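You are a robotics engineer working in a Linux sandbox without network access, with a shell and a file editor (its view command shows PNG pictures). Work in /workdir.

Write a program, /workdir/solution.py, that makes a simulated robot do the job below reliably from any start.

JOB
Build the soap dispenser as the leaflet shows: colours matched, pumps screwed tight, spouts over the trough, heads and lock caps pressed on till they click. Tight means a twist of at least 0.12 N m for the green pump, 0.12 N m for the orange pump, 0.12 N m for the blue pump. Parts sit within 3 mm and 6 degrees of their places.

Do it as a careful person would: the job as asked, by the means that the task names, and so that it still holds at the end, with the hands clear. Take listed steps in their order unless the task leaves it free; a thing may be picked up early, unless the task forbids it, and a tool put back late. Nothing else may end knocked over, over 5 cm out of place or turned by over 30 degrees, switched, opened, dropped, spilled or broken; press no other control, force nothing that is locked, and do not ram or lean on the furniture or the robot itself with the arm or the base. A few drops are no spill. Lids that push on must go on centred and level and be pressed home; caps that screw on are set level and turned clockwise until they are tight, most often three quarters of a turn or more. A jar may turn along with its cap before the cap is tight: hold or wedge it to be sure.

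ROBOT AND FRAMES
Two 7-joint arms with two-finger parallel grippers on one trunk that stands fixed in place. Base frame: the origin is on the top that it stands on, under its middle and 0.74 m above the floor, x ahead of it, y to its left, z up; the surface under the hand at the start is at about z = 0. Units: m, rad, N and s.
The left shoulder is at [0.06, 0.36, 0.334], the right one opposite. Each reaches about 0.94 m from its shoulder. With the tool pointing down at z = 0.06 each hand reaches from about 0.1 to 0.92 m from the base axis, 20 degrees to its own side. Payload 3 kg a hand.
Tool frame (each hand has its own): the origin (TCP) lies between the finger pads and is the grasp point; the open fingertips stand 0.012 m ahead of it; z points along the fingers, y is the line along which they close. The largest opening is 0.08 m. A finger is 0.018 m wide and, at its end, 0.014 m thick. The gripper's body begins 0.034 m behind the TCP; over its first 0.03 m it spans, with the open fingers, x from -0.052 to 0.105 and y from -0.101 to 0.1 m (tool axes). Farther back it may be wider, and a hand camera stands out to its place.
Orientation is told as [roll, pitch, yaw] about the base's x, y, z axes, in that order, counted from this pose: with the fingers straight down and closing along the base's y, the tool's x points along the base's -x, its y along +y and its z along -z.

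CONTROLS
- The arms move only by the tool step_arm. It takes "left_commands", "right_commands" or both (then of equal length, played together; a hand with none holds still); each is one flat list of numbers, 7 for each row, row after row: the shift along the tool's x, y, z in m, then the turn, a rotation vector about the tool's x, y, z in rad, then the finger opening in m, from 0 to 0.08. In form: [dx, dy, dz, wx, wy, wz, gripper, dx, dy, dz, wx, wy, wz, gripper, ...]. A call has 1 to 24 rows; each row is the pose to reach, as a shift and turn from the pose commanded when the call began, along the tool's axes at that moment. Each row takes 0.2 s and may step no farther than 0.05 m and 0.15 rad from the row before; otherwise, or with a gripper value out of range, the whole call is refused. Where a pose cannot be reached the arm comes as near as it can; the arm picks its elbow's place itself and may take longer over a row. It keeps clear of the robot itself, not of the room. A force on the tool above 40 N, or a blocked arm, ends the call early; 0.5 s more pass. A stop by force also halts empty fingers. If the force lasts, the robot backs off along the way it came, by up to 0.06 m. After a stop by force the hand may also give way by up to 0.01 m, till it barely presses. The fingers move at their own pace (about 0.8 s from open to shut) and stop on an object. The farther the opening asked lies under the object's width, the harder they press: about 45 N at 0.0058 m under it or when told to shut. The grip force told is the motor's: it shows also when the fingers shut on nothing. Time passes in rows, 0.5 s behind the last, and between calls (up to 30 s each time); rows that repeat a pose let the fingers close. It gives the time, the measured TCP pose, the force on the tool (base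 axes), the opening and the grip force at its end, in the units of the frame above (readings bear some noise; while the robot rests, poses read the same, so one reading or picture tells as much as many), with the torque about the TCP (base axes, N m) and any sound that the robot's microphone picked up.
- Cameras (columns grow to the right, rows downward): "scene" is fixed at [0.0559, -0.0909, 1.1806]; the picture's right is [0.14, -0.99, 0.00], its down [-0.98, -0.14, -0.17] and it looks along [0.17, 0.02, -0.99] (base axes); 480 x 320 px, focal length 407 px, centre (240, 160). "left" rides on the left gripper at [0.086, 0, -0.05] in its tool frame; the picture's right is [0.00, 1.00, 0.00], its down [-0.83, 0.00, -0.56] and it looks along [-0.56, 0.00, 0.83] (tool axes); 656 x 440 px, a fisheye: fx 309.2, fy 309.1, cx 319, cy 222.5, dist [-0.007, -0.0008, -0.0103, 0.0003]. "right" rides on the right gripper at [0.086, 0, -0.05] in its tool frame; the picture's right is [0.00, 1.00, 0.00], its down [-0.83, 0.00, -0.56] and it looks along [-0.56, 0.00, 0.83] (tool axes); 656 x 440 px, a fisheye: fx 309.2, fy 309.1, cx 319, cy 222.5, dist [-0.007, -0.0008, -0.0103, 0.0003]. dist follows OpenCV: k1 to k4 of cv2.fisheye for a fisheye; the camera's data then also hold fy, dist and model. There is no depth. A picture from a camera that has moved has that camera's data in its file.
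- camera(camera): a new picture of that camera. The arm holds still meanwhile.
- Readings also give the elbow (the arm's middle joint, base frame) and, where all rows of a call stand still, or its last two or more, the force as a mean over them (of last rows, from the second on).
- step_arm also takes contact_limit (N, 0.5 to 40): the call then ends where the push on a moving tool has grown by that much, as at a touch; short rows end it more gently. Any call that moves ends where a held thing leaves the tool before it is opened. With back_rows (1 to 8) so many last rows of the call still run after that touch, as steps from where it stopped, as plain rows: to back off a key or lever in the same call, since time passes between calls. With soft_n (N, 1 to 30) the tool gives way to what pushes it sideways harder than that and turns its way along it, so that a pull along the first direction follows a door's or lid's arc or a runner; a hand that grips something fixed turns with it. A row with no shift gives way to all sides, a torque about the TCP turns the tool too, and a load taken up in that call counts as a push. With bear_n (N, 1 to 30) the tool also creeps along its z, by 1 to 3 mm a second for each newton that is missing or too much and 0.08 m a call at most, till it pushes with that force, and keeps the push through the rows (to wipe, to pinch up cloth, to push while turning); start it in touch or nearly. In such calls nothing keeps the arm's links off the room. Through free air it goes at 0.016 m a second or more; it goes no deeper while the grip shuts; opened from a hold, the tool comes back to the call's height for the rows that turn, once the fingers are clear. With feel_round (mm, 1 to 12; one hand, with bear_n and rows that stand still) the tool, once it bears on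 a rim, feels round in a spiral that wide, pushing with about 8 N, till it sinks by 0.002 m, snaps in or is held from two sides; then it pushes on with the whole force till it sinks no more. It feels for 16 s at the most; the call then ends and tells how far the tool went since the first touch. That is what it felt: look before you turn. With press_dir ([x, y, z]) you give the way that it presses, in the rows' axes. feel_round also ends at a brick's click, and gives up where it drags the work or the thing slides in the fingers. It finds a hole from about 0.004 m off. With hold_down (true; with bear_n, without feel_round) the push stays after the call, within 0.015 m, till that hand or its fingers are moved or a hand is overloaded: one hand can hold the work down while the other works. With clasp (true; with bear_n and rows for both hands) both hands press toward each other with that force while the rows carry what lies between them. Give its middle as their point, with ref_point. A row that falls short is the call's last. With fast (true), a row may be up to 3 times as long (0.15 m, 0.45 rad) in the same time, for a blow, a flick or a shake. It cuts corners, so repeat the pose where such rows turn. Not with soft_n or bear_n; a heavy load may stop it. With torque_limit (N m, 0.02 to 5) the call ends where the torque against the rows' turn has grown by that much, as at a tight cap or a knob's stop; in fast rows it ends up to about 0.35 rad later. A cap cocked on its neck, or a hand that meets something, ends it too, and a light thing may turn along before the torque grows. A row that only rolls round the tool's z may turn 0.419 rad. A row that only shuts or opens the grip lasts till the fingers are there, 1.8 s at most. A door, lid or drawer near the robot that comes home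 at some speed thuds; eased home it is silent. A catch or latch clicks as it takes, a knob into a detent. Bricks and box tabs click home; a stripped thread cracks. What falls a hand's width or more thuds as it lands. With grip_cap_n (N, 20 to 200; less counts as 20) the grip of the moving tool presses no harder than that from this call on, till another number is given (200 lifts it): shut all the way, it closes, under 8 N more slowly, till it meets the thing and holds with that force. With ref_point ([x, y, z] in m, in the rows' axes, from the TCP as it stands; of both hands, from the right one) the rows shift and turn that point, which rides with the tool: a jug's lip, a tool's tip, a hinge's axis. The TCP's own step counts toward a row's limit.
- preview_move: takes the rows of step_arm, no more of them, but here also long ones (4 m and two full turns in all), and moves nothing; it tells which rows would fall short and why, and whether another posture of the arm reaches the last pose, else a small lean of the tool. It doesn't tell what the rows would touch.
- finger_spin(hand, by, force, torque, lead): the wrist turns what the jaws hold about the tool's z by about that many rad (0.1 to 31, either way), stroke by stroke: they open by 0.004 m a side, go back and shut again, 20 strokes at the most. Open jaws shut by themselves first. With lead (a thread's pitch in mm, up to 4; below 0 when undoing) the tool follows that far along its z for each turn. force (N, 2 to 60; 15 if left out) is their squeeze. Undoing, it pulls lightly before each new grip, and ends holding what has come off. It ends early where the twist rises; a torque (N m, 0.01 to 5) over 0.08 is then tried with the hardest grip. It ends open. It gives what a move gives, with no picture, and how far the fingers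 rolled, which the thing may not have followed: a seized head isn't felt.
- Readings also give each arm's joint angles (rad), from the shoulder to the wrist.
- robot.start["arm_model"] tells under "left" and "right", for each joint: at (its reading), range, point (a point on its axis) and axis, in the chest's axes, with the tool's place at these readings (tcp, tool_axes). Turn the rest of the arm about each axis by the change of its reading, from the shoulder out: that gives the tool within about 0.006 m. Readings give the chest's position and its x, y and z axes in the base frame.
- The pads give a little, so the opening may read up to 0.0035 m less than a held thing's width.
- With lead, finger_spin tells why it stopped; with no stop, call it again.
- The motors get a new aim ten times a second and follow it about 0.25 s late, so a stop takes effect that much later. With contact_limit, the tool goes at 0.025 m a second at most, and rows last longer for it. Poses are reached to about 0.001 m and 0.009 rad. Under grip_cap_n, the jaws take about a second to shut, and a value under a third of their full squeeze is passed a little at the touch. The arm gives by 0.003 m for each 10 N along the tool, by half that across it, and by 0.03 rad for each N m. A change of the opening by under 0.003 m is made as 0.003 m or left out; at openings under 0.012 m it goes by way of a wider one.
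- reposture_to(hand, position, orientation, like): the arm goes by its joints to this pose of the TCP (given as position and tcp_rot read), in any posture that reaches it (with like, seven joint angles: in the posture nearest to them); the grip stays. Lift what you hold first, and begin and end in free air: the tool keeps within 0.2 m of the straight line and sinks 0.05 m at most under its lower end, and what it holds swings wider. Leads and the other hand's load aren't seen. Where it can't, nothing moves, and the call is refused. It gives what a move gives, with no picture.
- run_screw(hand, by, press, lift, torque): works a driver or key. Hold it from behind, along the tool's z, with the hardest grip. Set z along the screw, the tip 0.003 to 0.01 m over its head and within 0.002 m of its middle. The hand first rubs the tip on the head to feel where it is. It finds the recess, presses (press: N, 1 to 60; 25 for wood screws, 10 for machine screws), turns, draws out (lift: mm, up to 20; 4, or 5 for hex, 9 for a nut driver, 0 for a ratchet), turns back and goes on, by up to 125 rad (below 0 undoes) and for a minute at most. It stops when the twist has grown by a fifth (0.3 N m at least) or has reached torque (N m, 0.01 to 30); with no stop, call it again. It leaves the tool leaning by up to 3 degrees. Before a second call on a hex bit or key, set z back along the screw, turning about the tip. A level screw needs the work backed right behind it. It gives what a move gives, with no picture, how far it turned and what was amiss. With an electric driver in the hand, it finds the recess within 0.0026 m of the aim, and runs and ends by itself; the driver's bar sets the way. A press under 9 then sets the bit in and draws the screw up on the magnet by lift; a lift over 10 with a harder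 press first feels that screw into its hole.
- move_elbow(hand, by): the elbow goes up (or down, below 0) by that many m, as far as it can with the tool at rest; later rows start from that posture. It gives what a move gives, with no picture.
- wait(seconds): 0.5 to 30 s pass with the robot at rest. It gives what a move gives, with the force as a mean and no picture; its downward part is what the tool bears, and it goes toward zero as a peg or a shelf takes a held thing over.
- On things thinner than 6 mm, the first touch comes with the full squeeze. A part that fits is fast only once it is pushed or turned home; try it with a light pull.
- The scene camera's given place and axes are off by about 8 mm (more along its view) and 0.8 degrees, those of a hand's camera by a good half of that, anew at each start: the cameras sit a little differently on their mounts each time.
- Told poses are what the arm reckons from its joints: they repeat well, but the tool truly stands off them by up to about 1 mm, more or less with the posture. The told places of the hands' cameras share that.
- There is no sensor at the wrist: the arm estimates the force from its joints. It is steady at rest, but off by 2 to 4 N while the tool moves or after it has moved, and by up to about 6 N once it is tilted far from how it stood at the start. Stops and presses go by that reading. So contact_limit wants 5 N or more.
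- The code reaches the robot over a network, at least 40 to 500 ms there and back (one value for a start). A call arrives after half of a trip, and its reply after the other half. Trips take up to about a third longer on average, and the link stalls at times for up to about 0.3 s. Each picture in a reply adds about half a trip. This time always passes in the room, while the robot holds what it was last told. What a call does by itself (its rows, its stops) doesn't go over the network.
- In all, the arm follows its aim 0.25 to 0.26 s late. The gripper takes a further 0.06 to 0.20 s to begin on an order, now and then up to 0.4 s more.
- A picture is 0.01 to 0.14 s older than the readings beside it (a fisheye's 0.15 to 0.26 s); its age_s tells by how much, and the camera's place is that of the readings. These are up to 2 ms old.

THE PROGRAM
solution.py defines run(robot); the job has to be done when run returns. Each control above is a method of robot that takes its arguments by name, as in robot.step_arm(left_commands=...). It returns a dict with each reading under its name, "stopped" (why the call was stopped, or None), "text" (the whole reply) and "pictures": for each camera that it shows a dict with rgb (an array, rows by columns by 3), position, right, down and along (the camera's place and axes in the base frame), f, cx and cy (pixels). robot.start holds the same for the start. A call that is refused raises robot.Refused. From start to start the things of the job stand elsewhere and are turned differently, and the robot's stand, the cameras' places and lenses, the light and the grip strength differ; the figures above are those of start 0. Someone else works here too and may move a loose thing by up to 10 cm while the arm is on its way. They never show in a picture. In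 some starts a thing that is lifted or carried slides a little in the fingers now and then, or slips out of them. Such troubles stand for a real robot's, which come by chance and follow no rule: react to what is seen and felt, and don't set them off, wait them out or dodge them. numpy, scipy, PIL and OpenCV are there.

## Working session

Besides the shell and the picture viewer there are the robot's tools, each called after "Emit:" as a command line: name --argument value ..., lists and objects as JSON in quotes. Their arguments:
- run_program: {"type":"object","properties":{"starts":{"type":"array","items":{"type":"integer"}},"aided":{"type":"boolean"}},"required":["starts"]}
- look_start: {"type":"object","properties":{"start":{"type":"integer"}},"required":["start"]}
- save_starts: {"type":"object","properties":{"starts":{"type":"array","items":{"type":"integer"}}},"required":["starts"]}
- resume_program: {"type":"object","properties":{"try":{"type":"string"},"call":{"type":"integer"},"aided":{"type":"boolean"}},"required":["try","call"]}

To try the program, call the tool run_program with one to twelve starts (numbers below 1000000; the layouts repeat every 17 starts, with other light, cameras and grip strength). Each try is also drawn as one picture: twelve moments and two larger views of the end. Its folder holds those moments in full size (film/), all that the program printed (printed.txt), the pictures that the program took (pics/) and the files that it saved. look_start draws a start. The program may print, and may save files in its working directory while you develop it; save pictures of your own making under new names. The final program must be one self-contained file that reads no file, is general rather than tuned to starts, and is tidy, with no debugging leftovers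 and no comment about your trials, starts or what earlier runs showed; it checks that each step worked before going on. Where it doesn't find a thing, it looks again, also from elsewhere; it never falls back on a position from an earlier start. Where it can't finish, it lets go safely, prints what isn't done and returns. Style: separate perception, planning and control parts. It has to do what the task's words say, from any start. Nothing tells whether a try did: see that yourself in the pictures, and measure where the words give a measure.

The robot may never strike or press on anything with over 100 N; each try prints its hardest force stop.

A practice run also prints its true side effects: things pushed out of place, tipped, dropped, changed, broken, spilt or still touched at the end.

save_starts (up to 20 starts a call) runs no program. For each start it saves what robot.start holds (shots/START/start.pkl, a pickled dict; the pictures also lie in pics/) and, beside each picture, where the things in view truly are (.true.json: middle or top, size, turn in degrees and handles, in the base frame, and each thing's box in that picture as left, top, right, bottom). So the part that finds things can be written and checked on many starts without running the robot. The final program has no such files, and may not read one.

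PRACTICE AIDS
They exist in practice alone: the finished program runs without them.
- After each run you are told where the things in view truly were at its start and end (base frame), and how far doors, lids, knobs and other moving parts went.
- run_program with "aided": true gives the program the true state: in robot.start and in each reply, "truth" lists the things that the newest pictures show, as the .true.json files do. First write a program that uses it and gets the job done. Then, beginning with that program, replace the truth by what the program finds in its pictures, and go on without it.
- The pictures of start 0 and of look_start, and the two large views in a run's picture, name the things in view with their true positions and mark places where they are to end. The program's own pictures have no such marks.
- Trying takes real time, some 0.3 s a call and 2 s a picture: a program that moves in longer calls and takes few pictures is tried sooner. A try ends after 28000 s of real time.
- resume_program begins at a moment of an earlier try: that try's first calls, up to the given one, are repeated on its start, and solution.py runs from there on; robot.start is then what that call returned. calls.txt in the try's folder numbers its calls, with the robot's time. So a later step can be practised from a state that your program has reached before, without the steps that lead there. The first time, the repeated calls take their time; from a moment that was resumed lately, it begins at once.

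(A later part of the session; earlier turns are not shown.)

```bash
cd /workdir && cat src/d_kit.py
```

```text
# ======================================================================================
# The kit: shapes, grips and seats
# ======================================================================================

FINGER_AHEAD = 0.012
FINGER_HALF_WIDTH = 0.009
WIDEST = 0.08
TILTS = np.radians([0, 12, -12, 24, -24, 36, -36, 47, -47])
ROUGH = 4.0
UPRIGHT = np.eye(4)

GRIPPER_BODY = Boxes.spanning(MM * np.array([
    ((-22, 22), (-103, 102), (-110, -34)), ((-32, 32), (-45, 45), (-126, -90)), ((-52, -20), (-17, 17), (-80, -45)),
    ((20, 85), (-8, 8), (-95, -62)), ((-25, 32), (-90, 90), (-145, -100))]))
CAMERA_MOUNT = pose((0.086, 0, -0.05), (0, -0.594, 0))
CAMERA_BODY = Boxes.spanning(MM * np.array([((-26, 8.6), (-17, 17), (-25.5, -2))])).at(CAMERA_MOUNT)
PALM = Boxes.joined([GRIPPER_BODY, CAMERA_BODY])


def fingers(opening):
    """Boxes round the two fingers in the tool's frame, from the tips to the knuckles."""
    steps = ((9, 14.5, -7, 12), (10, 20, -16, -7), (11, 27, -34, -16))
    return Boxes.spanning([(MM * np.array([-half, half]), side * (opening / 2 + MM * np.array([0, thick])),
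                            MM * np.array([back, front])) for side in (-1, 1) for half, thick, back, front in steps])


@dataclass(eq=False)
class Grip:
    """A way to hold a part."""
    tool: np.ndarray    # the tool's pose in the part's frame
    width: float        # between the pads
    cost: float
    drag: float = 0.0   # the hand comes down that far to one side, and the closing fingers draw the part over
    slew: float = 0.0   # it comes down that much askew, and they turn the part square

    @property
    def landing(self):
        """The tool's pose in the part's frame before the fingers close."""
        aside = self.tool @ planar(y=self.drag)
        return planar(*aside[:3, 3], self.slew) @ shifted(aside, -aside[:3, 3])

    @property
    def rough(self):
        """Good enough to bring the part out into the open, but not to fit it."""
        return self.cost >= ROUGH

    @property
    def open(self):
        return min(WIDEST, max(self.width + 2 * abs(self.drag) + 0.01, 0.014))


def grips(tips, width, yaws, cost=0.0, xs=(0,), y=0.0, drags=(0,), tilts=TILTS):
    """Grips from above at each tilt, with the lowest corner of the fingers at the height tips. In mm and degrees."""
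    def height(tilt):
        return tips * MM + FINGER_AHEAD * math.cos(tilt) + FINGER_HALF_WIDTH * abs(math.sin(tilt))

    return [Grip(planar(x * MM, y * MM, height(tilt), math.radians(yaw)) @ TOOL_DOWN @ pose(turn=(0, tilt, 0)),
                 width * MM, cost + 1.5 * abs(tilt), drag * MM) for x in xs for drag in drags for yaw in yaws
            for tilt in tilts]


def side_grips(tips, width, aside, cost=1.0, y=0.0, yaw=0.0, tilts=(60, 75, 90, -47)):
    """Grips that come low from one side, that far off the middle, and so also reach the part when that side is up."""
    return [grip for tilt in tilts
            for grip in grips(tips, width, [yaw + 180 * (tilt < 0)], cost, [aside], y, tilts=np.radians([tilt]))]


def turning_grips(tips, width, aside, y=0.0, yaw=0.0):
    """Side grips that keep clear of the table before and after nearly a quarter turn. Higher tips allow more tilt."""
    return side_grips(tips, width, aside, ROUGH, y, yaw, (49.4 + tips, -31.4 - tips))


def when(rest, some_grips):
    """Grips that are told for a part as it lies in the rest."""
    return [replace(grip, tool=inverse(rest) @ grip.tool) for grip in some_grips]


def edge_grips(cost, tilts, x=0.0, z=16.3, rolls=(0,)):
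    """Grips that reach just past the middle of a flat plate: across its length, or rolled, across its height."""
    for tilt, roll in itertools.product(np.radians(tilts), np.radians(rolls)):
        tool = pose((x * MM, 0, z * MM), (0, roll, 0)) @ planar(yaw=math.pi / 2) @ TOOL_DOWN @ pose(turn=(0, tilt, 0))
        reach = FINGER_AHEAD * abs(tool[1, 2]) + FINGER_HALF_WIDTH * abs(tool[1, 0])
        yield Grip(shifted(tool, (0, np.sign(tool[1, 2]) * (MM - reach), 0)), (32 if roll else 44) * MM, cost)


@dataclass(eq=False)
class Kind:
    """What is known of a kind of thing beforehand."""
    name: str
    shape: Shape
    turns: int = 2           # it looks the same after this share of a full turn
    grips: tuple = ()
    pinches: tuple = ()      # opposite faces: the axis between them, their distance, the box of the points midway (mm)
    entry: float = 0.0       # how far it goes down into or over its seat
    proud: float = 0.0       # how far it stands over its seat before it is pressed or screwed home
    fall: float = 0.0        # how far over its seat it may be let go
    give: tuple = (0, 0, 3)  # how it may move between the fingers, as for spread
    lift: float = 0.004      # how far it has to rise to come free of where it is kept
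    level: float = 0.0       # height in mm at which its outline from above is sought
    sure: float = 0.45       # support from which its fit is believed
    matte: bool = True       # its upward faces are brighter than its walls
    tint: str = "grey"       # of a thing without a colour of its own
    rests: tuple = (UPRIGHT,)     # ways in which it may rest, over a point of the table
    falls: tuple = ()        # more of them, after a fall
    lays: tuple = ()         # ways in which it may be laid down to be taken anew
    twins: tuple = (0.0,)    # turns after which its outline from above may be mistaken for itself

    @property
    def fine_grips(self):
        return [grip for grip in self.grips if not grip.rough]

    @property
    def symmetries(self):
        return [planar(yaw=2 * math.pi * step / self.turns) for step in range(self.turns)]


BAYS = dict(zip(COLOURS, (-66, 0, 66)))
POSTS = (-113, 113)
DECK, FLOOR, POCKET_Y, SLOT_Y, RECESS_Y = 8.5, 10.2, 26.8, -9.5, -36.6
SHOULDER, BAR_THICKNESS = 82.3, 6.0
ROUND = 24
CLUTTER = 0.11      # height of the things that anybody may have moved


def resting(height, roll=0.0, pitch=0.0):
    return pose((0, 0, height * MM), (math.radians(roll), 0, 0)) @ pose(turn=(0, math.radians(pitch), 0))


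def stand_shape():
    shape = Shape(4.0).box(0, 0, 0, DECK, 253, 121.2).frame(0, RECESS_Y, DECK, 13.9, 193.2, 34.6, 2.2)
    for x in BAYS.values():
        shape.frame(x, POCKET_Y, DECK, 29.6, 47.6, 47.6, 3.1).frame(x, SLOT_Y, DECK, 19.5, 45.5, 5, 3.3)
    for x in POSTS:
        shape.cylinder(x, POCKET_Y, DECK, 106.6, 3.6, foot=False, plain=True)
    return shape


def bar_shape():
    shape = Shape(3.0).box(0, 0, 0, 6.7, 248.4, 46.3)
    for x, radius in [(x, 12.9) for x in BAYS.values()] + [(x, 4.4) for x in POSTS]:
        shape.hole(x, 0, -50, 6.7, radius)
    return shape


STAND = Kind("stand", stand_shape(), turns=1, level=6, twins=(0, math.pi))
FLAT = resting(2, 90)
RIGHTING = [*edge_grips(2.2, [57], z=24.5), *edge_grips(2.2, [-39], z=28.5)]     # they can stand a flat plate up
FETCHING = [grip for x, z,
            rolls in ((0, 16, [0]), (0, 7, [0]), (0, 26, [0]), (0, 16.3, [90]), (13, 16.3, [90]), (-13, 16.3, [90]))
            for tilts, cost in (([90, -90], ROUGH), ([70, -70, 110, -110], ROUGH + 0.5))
            for grip in edge_grips(cost, tilts, x, z, rolls)]
PLATE = Kind("name plate", Shape(1.5).box(0, 0, 0.3, 32.3, 43.4, 4), entry=0.0107, fall=0.004, give=(3, 0, 3),
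             lift=0.008,
             level=27, rests=(UPRIGHT, FLAT), falls=(resting(21.7, 0, 90),), lays=(FLAT,),
             pinches=((1, 4, (-17, 0, 5), (17, 0, 28)), (0, 44, (0, 0, 5), (0, 0, 28)),
                      (2, 32, (-17, 0, 16.3), (17, 0, 16.3))),
             grips=grips(17.5, 4, [0]) + grips(22.8, 4, [0], 0.8) + grips(17.5, 4, [0], 1, xs=(-14, 14))
             + grips(22.8, 44, [90], 2)
             + RIGHTING + FETCHING)
LOW_EDGE_GRIPS = grips(24, 44, [90], 2, tilts=np.radians([42, -42, 60, -60]))   # for a plate in front of a bottle
CAPSIZED, ON_ITS_WALL = resting(16.9, 180), resting(16.1, 90)
TROUGH = Kind("trough", Shape(3.0).frame(0, 0, 0, 16.9, 184.6, 26.5, 2.85).solid(0, 0, 0, 2, 185, 27), entry=0.005,
              give=(3, 0, 4, 0, 1, 0.3), level=9, falls=(CAPSIZED, ON_ITS_WALL), lays=(resting(95.2, 0, -90),),
              pinches=((1, 32, (-88, 0, 4), (88, 0, 13)), (1, 2.7, (-80, -14.65, 8), (80, -14.65, 12)),
                       (2, 17, (-88, -14.65, 8.45), (88, -11, 8.45))),
              grips=grips(5.2, 2.7, [0, 180], y=-14.65) + grips(5.2, 2.7, [0, 180], 1, xs=(-45, 45), y=-14.65)
              + grips(5.2, 2.7, [90], 2, xs=(-93.65, 93.65)) + grips(3, 32, [0], ROUGH, xs=(0, -45, 45, -80, 80))
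              + when(CAPSIZED, grips(3, 32, [0], ROUGH, xs=(-80, 80), tilts=TILTS[::2]))
              + when(ON_ITS_WALL, grips(17, 17, [0], ROUGH, xs=(-80, 80), y=-8.45, tilts=TILTS[::2])))
BOTTLE = Kind("bottle",
              Shape().box(0, 0, 0.7, 81.5, 44.6, 44.6).cylinder(0, 0, 81.5, 102, 11.6).hole(0, 0, 10, 102, 8.7),
              turns=4, entry=0.0208, give=(2, 0, 3), level=42, sure=0.36,
              rests=(UPRIGHT, resting(22.7, 90)), lays=(resting(22.7, 90),), twins=(0, 0.5, -0.5),
              pinches=((1, 46, (-12, 0, 10), (12, 0, 72)), (1, 23.2, (0, 0, 88), (0, 0, 98))),
              grips=grips(70, 46, [0]) + side_grips(68, 46, 0, tilts=(60, 75, 90))
              + grips(85, 23.2, [0, 22, 45, 68], ROUGH))
BAR = Kind("lock bar", bar_shape(), entry=0.0202, fall=0.0065, give=(3, 0, 4, 0, 1.5, 0.3), level=3,
           rests=(UPRIGHT, resting(12)),
           pinches=((1, 46, (-110, 0, 3), (110, 0, 4)), (2, 6, (25, -15, 3.3), (41, 15, 3.3)),
                    (2, 6, (86, -15, 3.3), (102, 15, 3.3))),
           grips=grips(-5, 46, [0]) + grips(1, 46, [0], 0.8)
           + grips(-4, 46, [0], ROUGH, xs=(0, -45, 45), drags=(0, -13, 13))
           + grips(1, 46, [0], ROUGH + 1, xs=(0, -45, 45), drags=(0, -13, 13))
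           + grips(1, 44, [90], ROUGH + 1.5, xs=(-33, 33), tilts=TILTS[3:]))
CAP_OVER = resting(19.1, 180)
CAP = Kind("lock cap",
           Shape(1.2).cylinder(0, 0, 0, 15.4, 9.45).cylinder(0, 0, 15.4, 19.1, 6.6, foot=False, plain=True).socket(3.7),
           turns=ROUND, entry=0.0105, proud=0.002, level=18, sure=0.6, matte=False,
           falls=(resting(9.45, 90), CAP_OVER), lays=(resting(11.8, 98),),
           pinches=((1, 19, (0, 0, 4), (0, 0, 12)), (2, 19.1, (-2, 0, 9.55), (2, 0, 9.55))),
           grips=grips(3, 19, [0]) + side_grips(3, 19, 6.6) + grips(8, 19, [0], ROUGH)
           + grips(6, 19, [0], ROUGH + 0.5, drags=(-25, 25)) + when(CAP_OVER, turning_grips(1.2, 19, 6)))
PUMP = Kind("pump", Shape(1.5).cylinder(0, 0, 0, 19, 16).cylinder(0, 0, 19, 25, 7.3)
            .cylinder(0, 0, 25, 36.5, 3.5, plain=True).cylinder(0, 0, -66, 0, 2.6, plain=True),
            turns=ROUND, entry=0.08, proud=0.0065, lift=0.068, level=9,
            rests=(resting(90),), falls=(resting(16.3, 84),), lays=(resting(16.3, 84),),
            pinches=((1, 32, (0, 0, 4), (0, 0, 15)), (2, 19, (11, 0, 9.5), (13, 0, 9.5)),
                     (1, 7, (0, 0, 29), (0, 0, 33)),
                     (1, 5.2, (0, 0, -55), (0, 0, -36))),
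            grips=grips(3, 32, [0]) + side_grips(3, 32, 1.5))
ON_THE_BOARD, NODDING, HEAD_OVER = resting(8), resting(5, 20), resting(19.5, 0, 180)
HEAD = Kind("pump head",
            Shape(1.5).cylinder(0, 0, 0, 14, 10.3).cylinder(0, 0, 14, 19.5, 11.5).box(0, -30.5, 13.2, 19.3, 6.6, 41)
            .socket(3.5), turns=1, entry=0.0115, proud=0.005, give=(0, 0, 0, 0, 0, 6), lift=0.01, level=15,
            rests=(UPRIGHT, ON_THE_BOARD, NODDING), falls=(HEAD_OVER, resting(10.3, 9.2, 85), resting(10.3, 9.2, -85)),
            lays=(resting(15, 0, 100), resting(15, 0, -100)),
            pinches=((0, 23, (0, 0, 4), (0, 0, 16)), (1, 62.5, (0, -19.75, 16), (0, -19.75, 17)),
                     (0, 6.6, (0, -45, 16), (0, -20, 17)),
                     (2, 19.5, (-4, -4, 9.75), (4, 4, 9.75)), (2, 6, (0, -42, 16.2), (0, -22, 16.2))),
            grips=grips(3, 23, [90, -90]) + grips(9, 23, [90, -90], 0.6) + grips(6, 23, [65, 115, -65, -115], 1.2)
            + grips(9, 62.5, [0, 180], ROUGH, y=-19.75) + grips(9, 6.6, [90, -90], ROUGH + 0.5, y=-30)
            + grips(6, 23, [90, -90], ROUGH + 0.5, drags=(-23, 23))
            + turning_grips(3, 62.5, 8, -19.75, 9.2) + turning_grips(3, 62.5, -8, -19.75, 170.8)
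            + when(HEAD_OVER, turning_grips(1.2, 62.5, 3, -19.75) + turning_grips(1.2, 62.5, -3, -19.75, 180)))

HOLDER_SLOTS = [planar(x, 0, 0.006) for x in (-0.07, 0, 0.07)]
HOLDER = Kind("plate holder", Shape(3.0).box(0, 0, 0, 13, 201, 40), level=9, tint="wood")
RACK = Kind("pump rack", Shape(3.0).box(0, 0, 82, 90, 210, 52).box(0, 0, 0, 7, 210, 72)
            .solid(-101, 0, 7, 82, 8, 52).solid(101, 0, 7, 82, 8, 52), level=45, tint="wood")
CRADLE = Kind("bar rest", Shape().solid(0, 0, 0, 6, 200, 30).solid(-93, 0, 0, 12, 14, 72).solid(93, 0, 0, 12, 14, 72))
BOARD = Kind("head board", Shape(3.0).box(0, 0, 0, 8, 200, 40).solid(-70, 0, 8, 16, 6, 6).solid(0, 0, 8, 16, 6, 6)
             .solid(70, 0, 8, 16, 6, 6), level=6, tint="wood")
LEAFLET = Kind("leaflet", Shape(8.0).box(0, 153, -1, 0, 420, 306).solid(0, 158, -100, -8, 410, 286), turns=1,
               matte=False,
               rests=(resting(0, 62),))


@dataclass(eq=False)
class Thing:
    """One thing on the table, what it rests on, and for a part of the kit its seat in the stand's frame."""
    kind: Kind
    colour: str = ""
    seat: np.ndarray = None
    pose: np.ndarray = None
    on: "Thing" = None
    in_hand: bool = False
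    askew: bool = False                         # it has fallen, and may lie any way
    handled: bool = False                       # it has been in a hand, or has fallen
    fast: bool = False                          # seen to sit well, pressed home or screwed tight
    awry: bool = False                          # seen to lean or to be swivelled in its seat
    turned: float = 0.0                         # how far it has been screwed on
    relays: int = 0                             # how often it has been set down on the way to its seat
    misses: int = 0                             # how often it was not made out where it then proved to be
    failed: set = field(default_factory=set)    # the hands and grips with which it could not be taken

    def __str__(self):
        return f"{self.colour} {self.kind.name}".strip()

    @property
    def seated(self):
        return self.on is not None and self.on.kind is STAND

    @property
    def tint(self):
        return self.colour or self.kind.tint

    @property
    def loose(self):
        return self.pose is not None and not self.seated and not self.in_hand

    @property
    def done(self):
        return self.seated and self.fast

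    @property
    def rests(self):
        return self.kind.rests + self.kind.falls * self.handled

    @property
    def clarity(self):
        """How much of the usual support its fits can be expected to get."""
        return 1 - 0.15 * min(self.misses, 3)

    @property
    def hull(self):
        return self.kind.shape.hull.at(self.pose)


def far_apart(a, b):
    return distance(a, b) > 8 * MM or angle_between(a, b) > 0.15


def alike(part, place):
    return [place @ turn for turn in part.kind.symmetries]


def settled(part, place, reach):
    """The pose in which the part rests within reach of the place, or else the place itself."""
    corners, best = part.kind.shape.outline.corners()[0], place
    for rest, twin in itertools.product(part.rests, alike(part, place)):
        level = planar(yaw=yaw_of(twin @ inverse(rest))) @ rest
        moves = apply(twin, corners) - apply(level, corners)
        if np.abs(moves[:, 2]).max() < reach:
            reach, best = np.abs(moves[:, 2]).max(), shifted(level, moves.mean(0) * (1, 1, 0))
    return best


def kit():
    """The parts in the leaflet's order."""
    def part(kind, x, y, z, colour=""):
        return Thing(kind, colour, planar(x * MM, y * MM, z * MM))

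    def one_in_each_bay(kind, y, z):
        return [part(kind, x, y, z, colour) for colour, x in BAYS.items()]

    bar_top = FLOOR + SHOULDER + BAR_THICKNESS
    return (one_in_each_bay(PLATE, SLOT_Y, FLOOR) + [part(TROUGH, 0, RECESS_Y, FLOOR)]
            + one_in_each_bay(BOTTLE, POCKET_Y, FLOOR) + [part(BAR, 0, POCKET_Y, FLOOR + SHOULDER)]
            + [part(CAP, x, POCKET_Y, bar_top + 0.3) for x in POSTS]
            + one_in_each_bay(PUMP, POCKET_Y, bar_top + 1.8) + one_in_each_bay(HEAD, POCKET_Y, bar_top + 28.5))


class World:
    """Everything that is known about the table, the things on it and the two arms."""

    def __init__(self):
        self.parts = kit()
        self.fixtures = [Thing(kind) for kind in (STAND, LEAFLET, RACK, HOLDER, BOARD, CRADLE)]
        self.stand, self.leaflet, self.rack, self.holder, self.board, self.cradle = self.fixtures
        self.table = None
        self.room = None
        self.shaken = False     # something has fallen since the seated plates were last looked at
        self.postures = {}

    @property
    def things(self):
        return [thing for thing in self.fixtures + self.parts if thing.pose is not None and not thing.in_hand]

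    def besides(self, *things):
        return [thing for thing in self.things if thing not in things]

    @property
    def seated(self):
        return [part for part in self.parts if part.seated]

    def of_kind(self, kind):
        return [thing for thing in self.fixtures + self.parts if thing.kind is kind]

    def part(self, kind, colour=""):
        return next(part for part in self.of_kind(kind) if part.colour == colour)

    def goal(self, part, like=None):
        """The part's pose in its seat; of those that look the same, the one nearest to the given pose."""
        goals = alike(part, self.stand.pose @ part.seat)
        return goals[0] if like is None else min(goals, key=lambda goal: angle_between(goal, like))

    def move(self, thing, place):
        """Moves a thing, and with it whatever rests on it."""
        if thing.pose is not None and far_apart(thing.pose, place):
            thing.misses = 0
        for rider in self.parts:
            if rider.on is thing and thing.pose is not None:
                rider.pose = place @ inverse(thing.pose) @ rider.pose
        thing.pose = place
```

```bash
cd /workdir && diff src_bak2/a_geom.py src/a_geom.py | grep '^>' ; for f in b_shape c_arm e_view f_find g_plan h_control i_scout j_job; do echo "== $f"; diff src_bak2/$f.py src/$f.py | grep -v '^<' | grep -v '^---' ; done
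```

```text
== b_shape
107c107,108
>         self.spans.append(MM
>                           * np.array([(x - length / 2, x + length / 2), (y - width / 2, y + width / 2), (low, high)]))
== c_arm
== e_view
55c55,56
>         self.loaded_hand = Boxes.joined([fingers(opening).grown(1.5 * MM), PALM[:1]]
>                                         + ([load.grown(MM)] if load else []))
70c71,72
>         return np.maximum(likeness(self.raw_tint.at(pixels) - self.camera.table_tint, name),
>                           0.6 * self.glare.at(pixels))
94c96,97
>         hidden |= np.any((along > radii) & (along < depth[:, None])
>                          & (np.sum(centres ** 2, 1) - along ** 2 < radii ** 2), 1)
141c144,145
>         depths, upward, coloured = np.swapaxes([shape.cast(eye, rays + side * pixel * across) for side in (1, -1)], 0,
>                                                1)
248c252,253
>     group = [replace(thing, pose=place)] + [replace(rider, pose=place @ inverse(thing.pose) @ rider.pose)
>                                             for rider in riders]
277c282,283
>     shades = np.median([view.image.at(view.project(apply(view.tool, points)))
>                         for view in views if view.camera is camera], 0)
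295c301,302
>         self.play = np.array([spread(6, 6, 0.5, 0.1, 0.1, 2)] * len(things)
>                              + [spread(8, 0.003, 8, 0.7, 0.7, 0.7)] * len(self.cameras))
304c311,312
>             scan = EdgeScan(thing, thing.pose, view,
>                             [other for other in self.things + self.scenery if other is not thing], reach)
326c334,335
>             step = inverse(place) @ fit(self.things[index], place, [view], spread(6, 6, 7, 0.7, 0.7, 1.5),
>                                         self.scenery).pose
== f_find
78c78,79
>             self.layers[height] = dict(zip(CLASSES,
>                                            np.moveaxis(shown / (shown[..., :-1].sum(-1, keepdims=True) + 0.3), -1, 0)))
86c87,88
>         for places, shares, low in ((xs, shown[:, abs(ys) < 0.5].mean(1), 0),
>                                     (ys, shown[(xs > 0.1) & (xs < 0.7)].mean(0), -0.4)):
131c133,134
>         views = [view for view in self.views
>                  if view.within(view.project(point))[0] and not view.hidden(point, self.known)[0]]
135c138,139
>         return fit_resting(thing, place, self.nearest(place), shift, self.known, self.seated
>                            if thing.kind is STAND else ())
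159c163,164
>         centres = origin + voxel * np.transpose(np.unravel_index(RANDOM.choice(len(odds), 12000, p=odds / odds.sum()),
>                                                                  volume.shape))
161c166,167
>                  * Rotation.from_rotvec(RANDOM.normal(size=(12000, 3)) * RANDOM.uniform(0, 1, (12000, 1))
>                                         * (1.6, 0.6, 0)))
239c245,246
>         return fit(thing, place, views, spread(shift, shift, shift, *turns), scenery,
>                    place @ thing.kind.shape.outline.poses[0])
258c265,266
>         place = fit(world.leaflet, place, views, spread(shift, shift, 0.5, 0.3, 0.2, shift / 6), [],
>                     upright(place)).pose
477c485,486
>     found = fit(stand, stand.pose, [view], spread(1.5, 1.5, 1, 0.3, 0.3, 0.6), world.besides(stand, *riders),
>                 riders=riders)
== g_plan
95c95,96
>         to_trunk = ball_gap(centres[..., WRIST_BALLS, :], BALL_RADII[WRIST_BALLS], centres[..., TRUNK_BALLS, :],
>                             BALL_RADII[TRUNK_BALLS])
141c142,143
>         for steps in (np.linalg.pinv(jacobians, 0.03)[..., :3],
>                       np.linalg.pinv(jacobians[:, :3] * (np.arange(7) < 4), 0.03)):
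265c267,268
>     reached = [(crowding[index] + course[0], index) for index in fitting
>                for course in [space.course([working[index]], loaded)] if course]
345,346c348,351
>         tools = np.array([pose(point) @ across @ planar(yaw=math.pi * (index % 2)) @ pose(turn=(0, angle, 0))
>                           @ planar(z=-back)
>                           for index,
>                           (point, back, angle) in enumerate(zip(points, backs, RANDOM.uniform(0, 2 * math.pi, count)))])
553c558,559
>     neighbours = sorted((other for other in loose if near(other, cramped, 0.1)),
>                         key=lambda other: distance(other.pose, cramped.pose))
615c621,622
>     return any(thing.kind.shape.cast(apply(inverse(thing.pose), eye), ray @ thing.pose[:3, :3])[0][0] < depth
>                for thing in things)
== h_control
== i_scout
94c94,95
>         stations = [station for x in xs for y in ys
>                     for station in vantages(self.world, self.crew, (x, y, 0), (0.35,), 1)]
== j_job
```

```bash
cd /workdir && p(){ echo "--- $1 $2"; sed -n "$2p" src/$1*.py; }; p b 104,110; p e 52,58; p e 68,73; p e 92,98; p e 141,147; p e 250,255; p e 280,285; p e 299,303; p e 308,314; p e 331,337; p f 72,90; p f 128,141; p f 156,170; p f 238,247; p f 260,268; p f 482,488; p g 92,98; p g 139,146; p g 264,270; p g 340,354; p g 556,561; p g 617,623; p i 90,97; grep -n '#' src/*.py | grep -v '# ====' | cut -c1-200
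```

```text
--- b 104,110
        return corners

    def solid(self, x, y, low, high, length, width):
        self.spans.append(MM
                          * np.array([(x - length / 2, x + length / 2), (y - width / 2, y + width / 2), (low, high)]))
        return self

--- e 52,58
        self.tool, self.camera, self.balls = tool, camera, balls
        slit = max(opening, 0.0085)     # wide enough to see a thin load
        self.hand = Boxes.joined([fingers(slit).grown(1.5 * MM), PALM[:1]])
        self.loaded_hand = Boxes.joined([fingers(opening).grown(1.5 * MM), PALM[:1]]
                                        + ([load.grown(MM)] if load else []))
        rgb = picture["rgb"].astype(np.float32) + 4
        self.image = Raster(cv2.GaussianBlur(16 * np.sqrt(rgb), (0, 0), 0.6))
--- e 68,73

    def likeness(self, pixels, name):
        """From 0 to 1: how well the pixels agree with a colour. Glare washes out any colour."""
        return np.maximum(likeness(self.raw_tint.at(pixels) - self.camera.table_tint, name),
                          0.6 * self.glare.at(pixels))

--- e 92,98
        near, far, _ = (self.hand if of_load else self.loaded_hand).at(self.tool).depths(eye, rays)
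        hidden = np.any((near < far) & (near > 0) & (near < depth), 0)
        centres, radii = self.balls[:, :3] - eye, self.balls[:, 3]
        along = rays @ centres.T
        hidden |= np.any((along > radii) & (along < depth[:, None])
                         & (np.sum(centres ** 2, 1) - along ** 2 < radii ** 2), 1)
        for thing in scenery:
--- e 141,147
        across = np.cross(rays, tangents)
        shown = (np.linalg.norm(across, axis=1) > 0.25) & view.within(view.pixels(apply(to_camera, points)))
        across = unit(across)
        depths, upward, coloured = np.swapaxes([shape.cast(eye, rays + side * pixel * across) for side in (1, -1)], 0,
                                               1)
        outline = np.isinf(depths).any(0)
        beyond = np.minimum(depths, 9) - depth
--- e 250,255
def scan_group(thing, place, riders, views, scenery, reach):
    """Edge scans of a thing at the place and of the things that ride on it."""
    group = [replace(thing, pose=place)] + [replace(rider, pose=place @ inverse(thing.pose) @ rider.pose)
                                            for rider in riders]
    return [EdgeScan(member, member.pose, view, [other for other in [*scenery, *group] if other is not member], reach)
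            for member in group for view in views]
--- e 280,285
    ys = MM * np.linspace(-65, 65, 1301)
    points = np.stack(np.meshgrid(4 * MM, ys, MM * np.arange(-5, 8)), -1)[:, 0]
    shades = np.median([view.image.at(view.project(apply(view.tool, points)))
                        for view in views if view.camera is camera], 0)
    slopes = ndimage.gaussian_filter1d(np.log(shades.sum(2)), 4, axis=0, order=1) * (np.abs(ys) > 22 * MM)[:, None]
    mismatch = sum(np.convolve(row, row, "same") for row in slopes.T)
--- e 299,303
        self.cameras = list(dict.fromkeys(view.camera for view in views))
        self.places, self.mounts = [thing.pose for thing in things], [centred(camera, views) for camera in self.cameras]
        self.play = np.array([spread(6, 6, 0.5, 0.1, 0.1, 2)] * len(things)
                             + [spread(8, 0.003, 8, 0.7, 0.7, 0.7)] * len(self.cameras))
        self.drift = np.zeros(self.play.size)
--- e 308,314
        scans, rows = [], []
        for index, view in self.sightings:
            thing = self.things[index]
            scan = EdgeScan(thing, thing.pose, view,
                            [other for other in self.things + self.scenery if other is not thing], reach)
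            row = np.zeros((len(scan.points), *self.play.shape))
            row[:, index] = scan.jacobian(self.places[index])
--- e 331,337
        seen, move = [], 0 * self.drift
        for scan, (index, view) in zip(scans, self.sightings):
            place = self.places[index]
            step = inverse(place) @ fit(self.things[index], place, [view], spread(6, 6, 7, 0.7, 0.7, 1.5),
                                        self.scenery).pose
            seen.extend(scan.jacobian(place) @ np.r_[step[:3, 3], turn_of(step)])
        for _ in range(8):
--- f 72,90
            points = np.dstack([self.cells, np.full(self.cells.shape[:2], height)]).astype(np.float32)
            shown = 0
            for view, classes in zip(self.views, self.classes):
                rays = apply(inverse(view.pose).astype(np.float32), points)
                pixels, weight = view.pixels(rays).astype(np.float32), np.sum(rays ** 2, -1, keepdims=True) ** -1.5
                shown += weight / 255 * cv2.remap(classes, pixels, None, cv2.INTER_LINEAR)
            self.layers[height] = dict(zip(CLASSES,
                                           np.moveaxis(shown / (shown[..., :-1].sum(-1, keepdims=True) + 0.3), -1, 0)))
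        return self.layers[height]

    def table(self):
        """Where the table ends: its least and its greatest x and y."""
        shown = self.layer(0)["table"] > 0.6
        xs, ys = self.cells[:, 0, 0], self.cells[0, :, 1]
        ends = []
        for places, shares, low in ((xs, shown[:, abs(ys) < 0.5].mean(1), 0),
                                    (ys, shown[(xs > 0.1) & (xs < 0.7)].mean(0), -0.4)):
            bare = places[shares < 0.08]
            ends.append((bare[bare < low].max(initial=places[0]), bare[bare > 0.45].min(initial=places[-1])))
--- f 128,141
        return ndimage.map_coordinates(layer, ((points[:, :2] - self.cells[0, 0]) / self.CELL).T, order=1).mean()

    def nearest(self, place, count=4):
        """The views that show a place best."""
        point = apply(place, [(0, 0, 0.01)])
        views = [view for view in self.views
                 if view.within(view.project(point))[0] and not view.hidden(point, self.known)[0]]
        return sorted(views, key=lambda view: distance(view.pose, place))[:count] or self.views[:1]

    def fit(self, thing, place, shift=3):
        return fit_resting(thing, place, self.nearest(place), shift, self.known, self.seated
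                           if thing.kind is STAND else ())

    def find(self, thing):
--- f 156,170
        origin, voxel = np.r_[self.cells[0, 0], 0], np.array([self.CELL, self.CELL, self.LAYER])
        middle = thing.kind.shape.outline.poses[0]
        edges = apply(inverse(middle), RANDOM.permutation(thing.kind.shape.points)[:70])
        outward = np.sign(edges) * (np.abs(edges) > thing.kind.shape.outline.halves - 3 * MM)
        body = np.vstack([edges - 1.5 * MM * outward, edges + 6 * MM * outward])
        weights = np.r_[np.ones(len(edges)), -0.6 * outward.any(1)] / len(edges)
        odds = np.maximum(volume, 0.001).ravel().astype(float) ** 4
        centres = origin + voxel * np.transpose(np.unravel_index(RANDOM.choice(len(odds), 12000, p=odds / odds.sum()),
                                                                 volume.shape))
        turns = (Rotation.from_rotvec(RANDOM.uniform(-math.pi, math.pi, (12000, 1)) * (0, 0, 1))
                 * Rotation.from_rotvec(RANDOM.normal(size=(12000, 3)) * RANDOM.uniform(0, 1, (12000, 1))
                                        * (1.6, 0.6, 0)))
        for step in MM * np.array([8, 6, 5, 4, 3, 2, 1.5, 1, 0.7, 0]):
            points = centres[:, None] + body @ turns.as_matrix().swapaxes(1, 2)
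            fill = ndimage.map_coordinates(volume, ((points - origin) / voxel).T, order=1, mode="nearest").T @ weights
--- f 238,247
    return place


def fit_resting(thing, place, views, shift, scenery, riders=()):
    """Fit of a thing that may be off by that many millimetres. Its height and tilt are known, unless it lies askew."""
    turns = np.degrees(shift * MM / levers(thing)) + 0.2
    if thing.askew:
        return fit(thing, place, views, spread(shift, shift, shift, *turns), scenery,
                   place @ thing.kind.shape.outline.poses[0])
    yaw = 0 if spins(thing, place) else turns.min()
--- f 260,268
    return survey


def fit_leaflet(world, place, views):
    for shift in (10, 4):
        place = fit(world.leaflet, place, views, spread(shift, shift, 0.5, 0.3, 0.2, shift / 6), [],
                    upright(place)).pose
    return place

--- f 482,488
def beside_stand(world, view, part):
    """The view, corrected so that it shows the stand just where it is thought to be."""
    stand, riders, view = world.stand, [rider for rider in world.seated if rider is not part], copy.copy(view)
    found = fit(stand, stand.pose, [view], spread(1.5, 1.5, 1, 0.3, 0.3, 0.6), world.besides(stand, *riders),
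                riders=riders)
    view.tool = stand.pose @ inverse(found.pose) @ view.tool
    return view
--- g 92,98
        to_room = (near.gaps_to_points(moving).min(-1, initial=1) - radii).min(-1) - LINK_GAP
        hand = boxes.at(frames[..., -1, :, :])
        to_hand = (hand.gaps_to_points(centres[..., ARM_BALLS, :]).min(-1) - BALL_RADII[ARM_BALLS]).min(-1) - SELF_GAP
        to_trunk = ball_gap(centres[..., WRIST_BALLS, :], BALL_RADII[WRIST_BALLS], centres[..., TRUNK_BALLS, :],
                            BALL_RADII[TRUNK_BALLS])
        other_radii = BALL_RADII + np.where(BALL_LINKS > 0, OTHER_GAP, SELF_GAP)
        to_other = np.minimum((hand.gaps_to_points(self.other_centres).min(-1) - other_radii).min(-1),
--- g 139,146
        vias += RANDOM.uniform(0, 1, (250, 1)) * (PARK - vias) * (0.3, 1, 0.5, 1, 0.5, 1, 0.1)
        vias += RANDOM.uniform(0, 0.4, (250, 1)) * RANDOM.normal(size=(250, 7))
        jacobians = self.arm.jacobian(self.arm.frames(ends))
        for steps in (np.linalg.pinv(jacobians, 0.03)[..., :3],
                      np.linalg.pinv(jacobians[:, :3] * (np.arange(7) < 4), 0.03)):
            near_ends = ends[:, None] + RANDOM.normal((0, 0, 0.1), 0.08, (2, 40, 3)) @ steps.swapaxes(1, 2)
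            vias = np.vstack([vias, *near_ends])
        return vias[self.arm.slack(vias) > np.minimum(0.08, self.arm.slack(ends).min() - 0.01)]
--- g 264,270
    palm_gaps, finger_gaps = space.gap(PALM, working, 0.015), space.gap(fingers(opening), working, 0.003)
    crowding = 25 * (0.015 - palm_gaps) + 100 * (0.003 - finger_gaps)
    fitting = np.flatnonzero((palm_gaps > PALM_GAP) & (finger_gaps > FINGER_GAP))
    reached = [(crowding[index] + course[0], index) for index in fitting
               for course in [space.course([working[index]], loaded)] if course]
    best = None
    for least, index in sorted(reached)[:6]:
--- g 340,354


def free_grips(space, part, count=4000):
    """Grips from any side on two opposite faces that have room where the part lies. Central, deep ones cost less."""
    hull, middle, found = part.kind.shape.hull, part.kind.shape.outline.poses[0][:3, 3], []
    for axis, width, low, high in part.kind.pinches:
        points, backs = MM * RANDOM.uniform(low, high, (count, 3)), RANDOM.uniform(0, FINGER_AHEAD - MM, count)
        across = pose(turn=((0, 0, math.pi / 2), (0, 0, 0), (math.pi / 2, 0, 0))[axis])
        tools = np.array([pose(point) @ across @ planar(yaw=math.pi * (index % 2)) @ pose(turn=(0, angle, 0))
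                          @ planar(z=-back)
                          for index,
                          (point, back, angle) in enumerate(zip(points, backs, RANDOM.uniform(0, 2 * math.pi, count)))])
        turned = np.array(part.kind.symmetries)[RANDOM.integers(part.kind.turns, size=count)] @ tools
        grip = Grip(None, width * MM, ROUGH)
        rooms = np.minimum(room_for(space, part.pose @ turned, grip.open),
--- g 556,561
    way = relay(world, part, way.cost - way.take.cost - 1 if way and not crooked else np.inf) or way
    cramped = part if seating.grips else replace(part, pose=seating.goal)
    neighbours = sorted((other for other in loose if near(other, cramped, 0.1)),
                        key=lambda other: distance(other.pose, cramped.pose))
    return way or next(filter(None, (relay(world, other) for other in neighbours)), None) or hemmed_in(world, part)

--- g 617,623

def screened(point, eye, things):
    """Whether one of the things stands between the eye and the point."""
    ray, depth = unit(point - eye)[None], np.linalg.norm(point - eye)
    return any(thing.kind.shape.cast(apply(inverse(thing.pose), eye), ray @ thing.pose[:3, :3])[0][0] < depth
               for thing in things)

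--- i 90,97
        views = self.views_of(self.world.stand.pose[:3, 3], (0.3, 0.38), 3, [hand])
        return bool(views) and relocate_stand(self.world, views)

    def sweep(self, xs, ys):
        stations = [station for x in xs for y in ys
                    for station in vantages(self.world, self.crew, (x, y, 0), (0.35,), 1)]
        return self.views_from(sorted(stations, key=lambda station: (station[0], station[1][0])))
src/a_geom.py:26:# Geometry
src/c_arm.py:2:# Arm kinematics
src/d_kit.py:2:# The kit: shapes, grips and seats
src/d_kit.py:30:    tool: np.ndarray    # the tool's pose in the part's frame
src/d_kit.py:31:    width: float        # between the pads
src/d_kit.py:33:    drag: float = 0.0   # the hand comes down that far to one side, and the closing fingers draw the part over
src/d_kit.py:34:    slew: float = 0.0   # it comes down that much askew, and they turn the part square
src/d_kit.py:91:    turns: int = 2           # it looks the same after this share of a full turn
src/d_kit.py:93:    pinches: tuple = ()      # opposite faces: the axis between them, their distance, the box of the points midway (mm)
src/d_kit.py:94:    entry: float = 0.0       # how far it goes down into or over its seat
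src/d_kit.py:95:    proud: float = 0.0       # how far it stands over its seat before it is pressed or screwed home
src/d_kit.py:96:    fall: float = 0.0        # how far over its seat it may be let go
src/d_kit.py:97:    give: tuple = (0, 0, 3)  # how it may move between the fingers, as for spread
src/d_kit.py:98:    lift: float = 0.004      # how far it has to rise to come free of where it is kept
src/d_kit.py:99:    level: float = 0.0       # height in mm at which its outline from above is sought
src/d_kit.py:100:    sure: float = 0.45       # support from which its fit is believed
src/d_kit.py:101:    matte: bool = True       # its upward faces are brighter than its walls
src/d_kit.py:102:    tint: str = "grey"       # of a thing without a colour of its own
src/d_kit.py:103:    rests: tuple = (UPRIGHT,)     # ways in which it may rest, over a point of the table
src/d_kit.py:104:    falls: tuple = ()        # more of them, after a fall
src/d_kit.py:105:    lays: tuple = ()         # ways in which it may be laid down to be taken anew
src/d_kit.py:106:    twins: tuple = (0.0,)    # turns after which its outline from above may be mistaken for itself
src/d_kit.py:122:CLUTTER = 0.11      # height of the things that anybody may have moved
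src/d_kit.py:147:RIGHTING = [*edge_grips(2.2, [57], z=24.5), *edge_grips(2.2, [-39], z=28.5)]     # they can stand a flat plate up
src/d_kit.py:160:LOW_EDGE_GRIPS = grips(24, 44, [90], 2, tilts=np.radians([42, -42, 60, -60]))   # for a plate in front of a bottle
src/d_kit.py:237:    askew: bool = False                         # it has fallen, and may lie any way
src/d_kit.py:238:    handled: bool = False                       # it has been in a hand, or has fallen
src/d_kit.py:239:    fast: bool = False                          # seen to sit well, pressed home or screwed tight
src/d_kit.py:240:    awry: bool = False                          # seen to lean or to be swivelled in its seat
src/d_kit.py:241:    turned: float = 0.0                         # how far it has been screwed on
src/d_kit.py:242:    relays: int = 0                             # how often it has been set down on the way to its seat
src/d_kit.py:243:    misses: int = 0                             # how often it was not made out where it then proved to be
src/d_kit.py:244:    failed: set = field(default_factory=set)    # the hands and grips with which it could not be taken
src/d_kit.py:322:        self.shaken = False     # something has fallen since the seated plates were last looked at
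src/e_view.py:2:# Perception: pictures and the fit of shapes to their edges
src/e_view.py:5:# Logarithms of red and of blue over green, counted from those of the table top.
src/e_view.py:53:        slit = max(opening, 0.0085)     # wide enough to see a thin load
src/e_view.py:201:    support: float   # share of the visible edge points that lie on an edge of the pictures
src/e_view.py:202:    count: int       # number of visible edge points
src/f_find.py:2:# Perception: finding things on the table
src/f_find.py:5:LIKELY = 0.38   # support from which a thing counts as being where it was thought to be
src/f_find.py:401:# Perception: close looks while at work
src/f_find.py:464:    if part.kind is not CAP:    # from close by, its top mirrors the dark hand
src/g_plan.py:2:# Planning: free space, postures, paths and transfers
src/g_plan.py:5:# Balls that cover the right arm: link, centre in the link's frame, radius (mm). The left arm is its mirror image.
src/g_plan.py:18:# The plates of the arms, and the foot and the pole of the scene camera.
src/g_plan.py:27:FINGER_GAP = 0.0008     # least room at work: for the fingers,
src/g_plan.py:28:PALM_GAP = 0.0025       # for the rest of the hand,
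src/g_plan.py:29:LINK_GAP = 0.02         # and for the arm
src/g_plan.py:30:SELF_GAP = 0.0145       # between the parts of one arm
src/g_plan.py:31:OTHER_GAP = 0.03        # between the two arms
src/g_plan.py:32:TRAVEL_GAP = 0.025      # room wanted round the hand and its load on the way
src/g_plan.py:35:ROLL = 0.02             # how far a part may settle after it is laid down
src/g_plan.py:38:DOWNWARD = 0.6          # pitch of the tool at which its camera looks straight down
src/g_plan.py:217:    held: np.ndarray        # the part's pose in the tool's frame
src/g_plan.py:218:    origin: np.ndarray      # where it was taken from
src/g_plan.py:228:    short: float = 0.0      # the part is let go that far over its place
src/h_control.py:2:# Control: one hand's moves, grip and camera
src/h_control.py:5:SWING = np.array([0.9] * 6 + [2.0])     # longest move of each joint in one call
src/h_control.py:6:TOUCH = 8                               # force that counts as a touch
src/h_control.py:30:        self.way_out = []       # poses that lead from the place of work into free air
src/i_scout.py:2:# The job: getting to know the room and the things
src/i_scout.py:5:# Grids of points over which the table is searched, one after another: their x, and their y from the stand's.
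src/j_job.py:2:# The job: building the dispenser
src/j_job.py:7:LEAD = 0.0032 / (2 * math.pi)       # of a pump's thread, for each radian
src/j_job.py:8:THREAD = 11.0                       # a pump is not expected to be tight before it has turned that far
src/j_job.py:9:LEAN = math.radians(2.2)            # a plate that seems to lean more may sink against the side of its slot
src/j_job.py:10:SNAG = 0.012                        # a part that goes deep into its seat can snag no lower than that
src/j_job.py:11:AWRY = math.radians(3)              # a seated part that leans or is swivelled more is turned back
src/j_job.py:12:CLOSE = (0.2, 0.26, 0.33)           # distances for a close look
src/j_job.py:13:TIGHT = 0.4                         # well over the twist that is asked, since its reading is coarse
```

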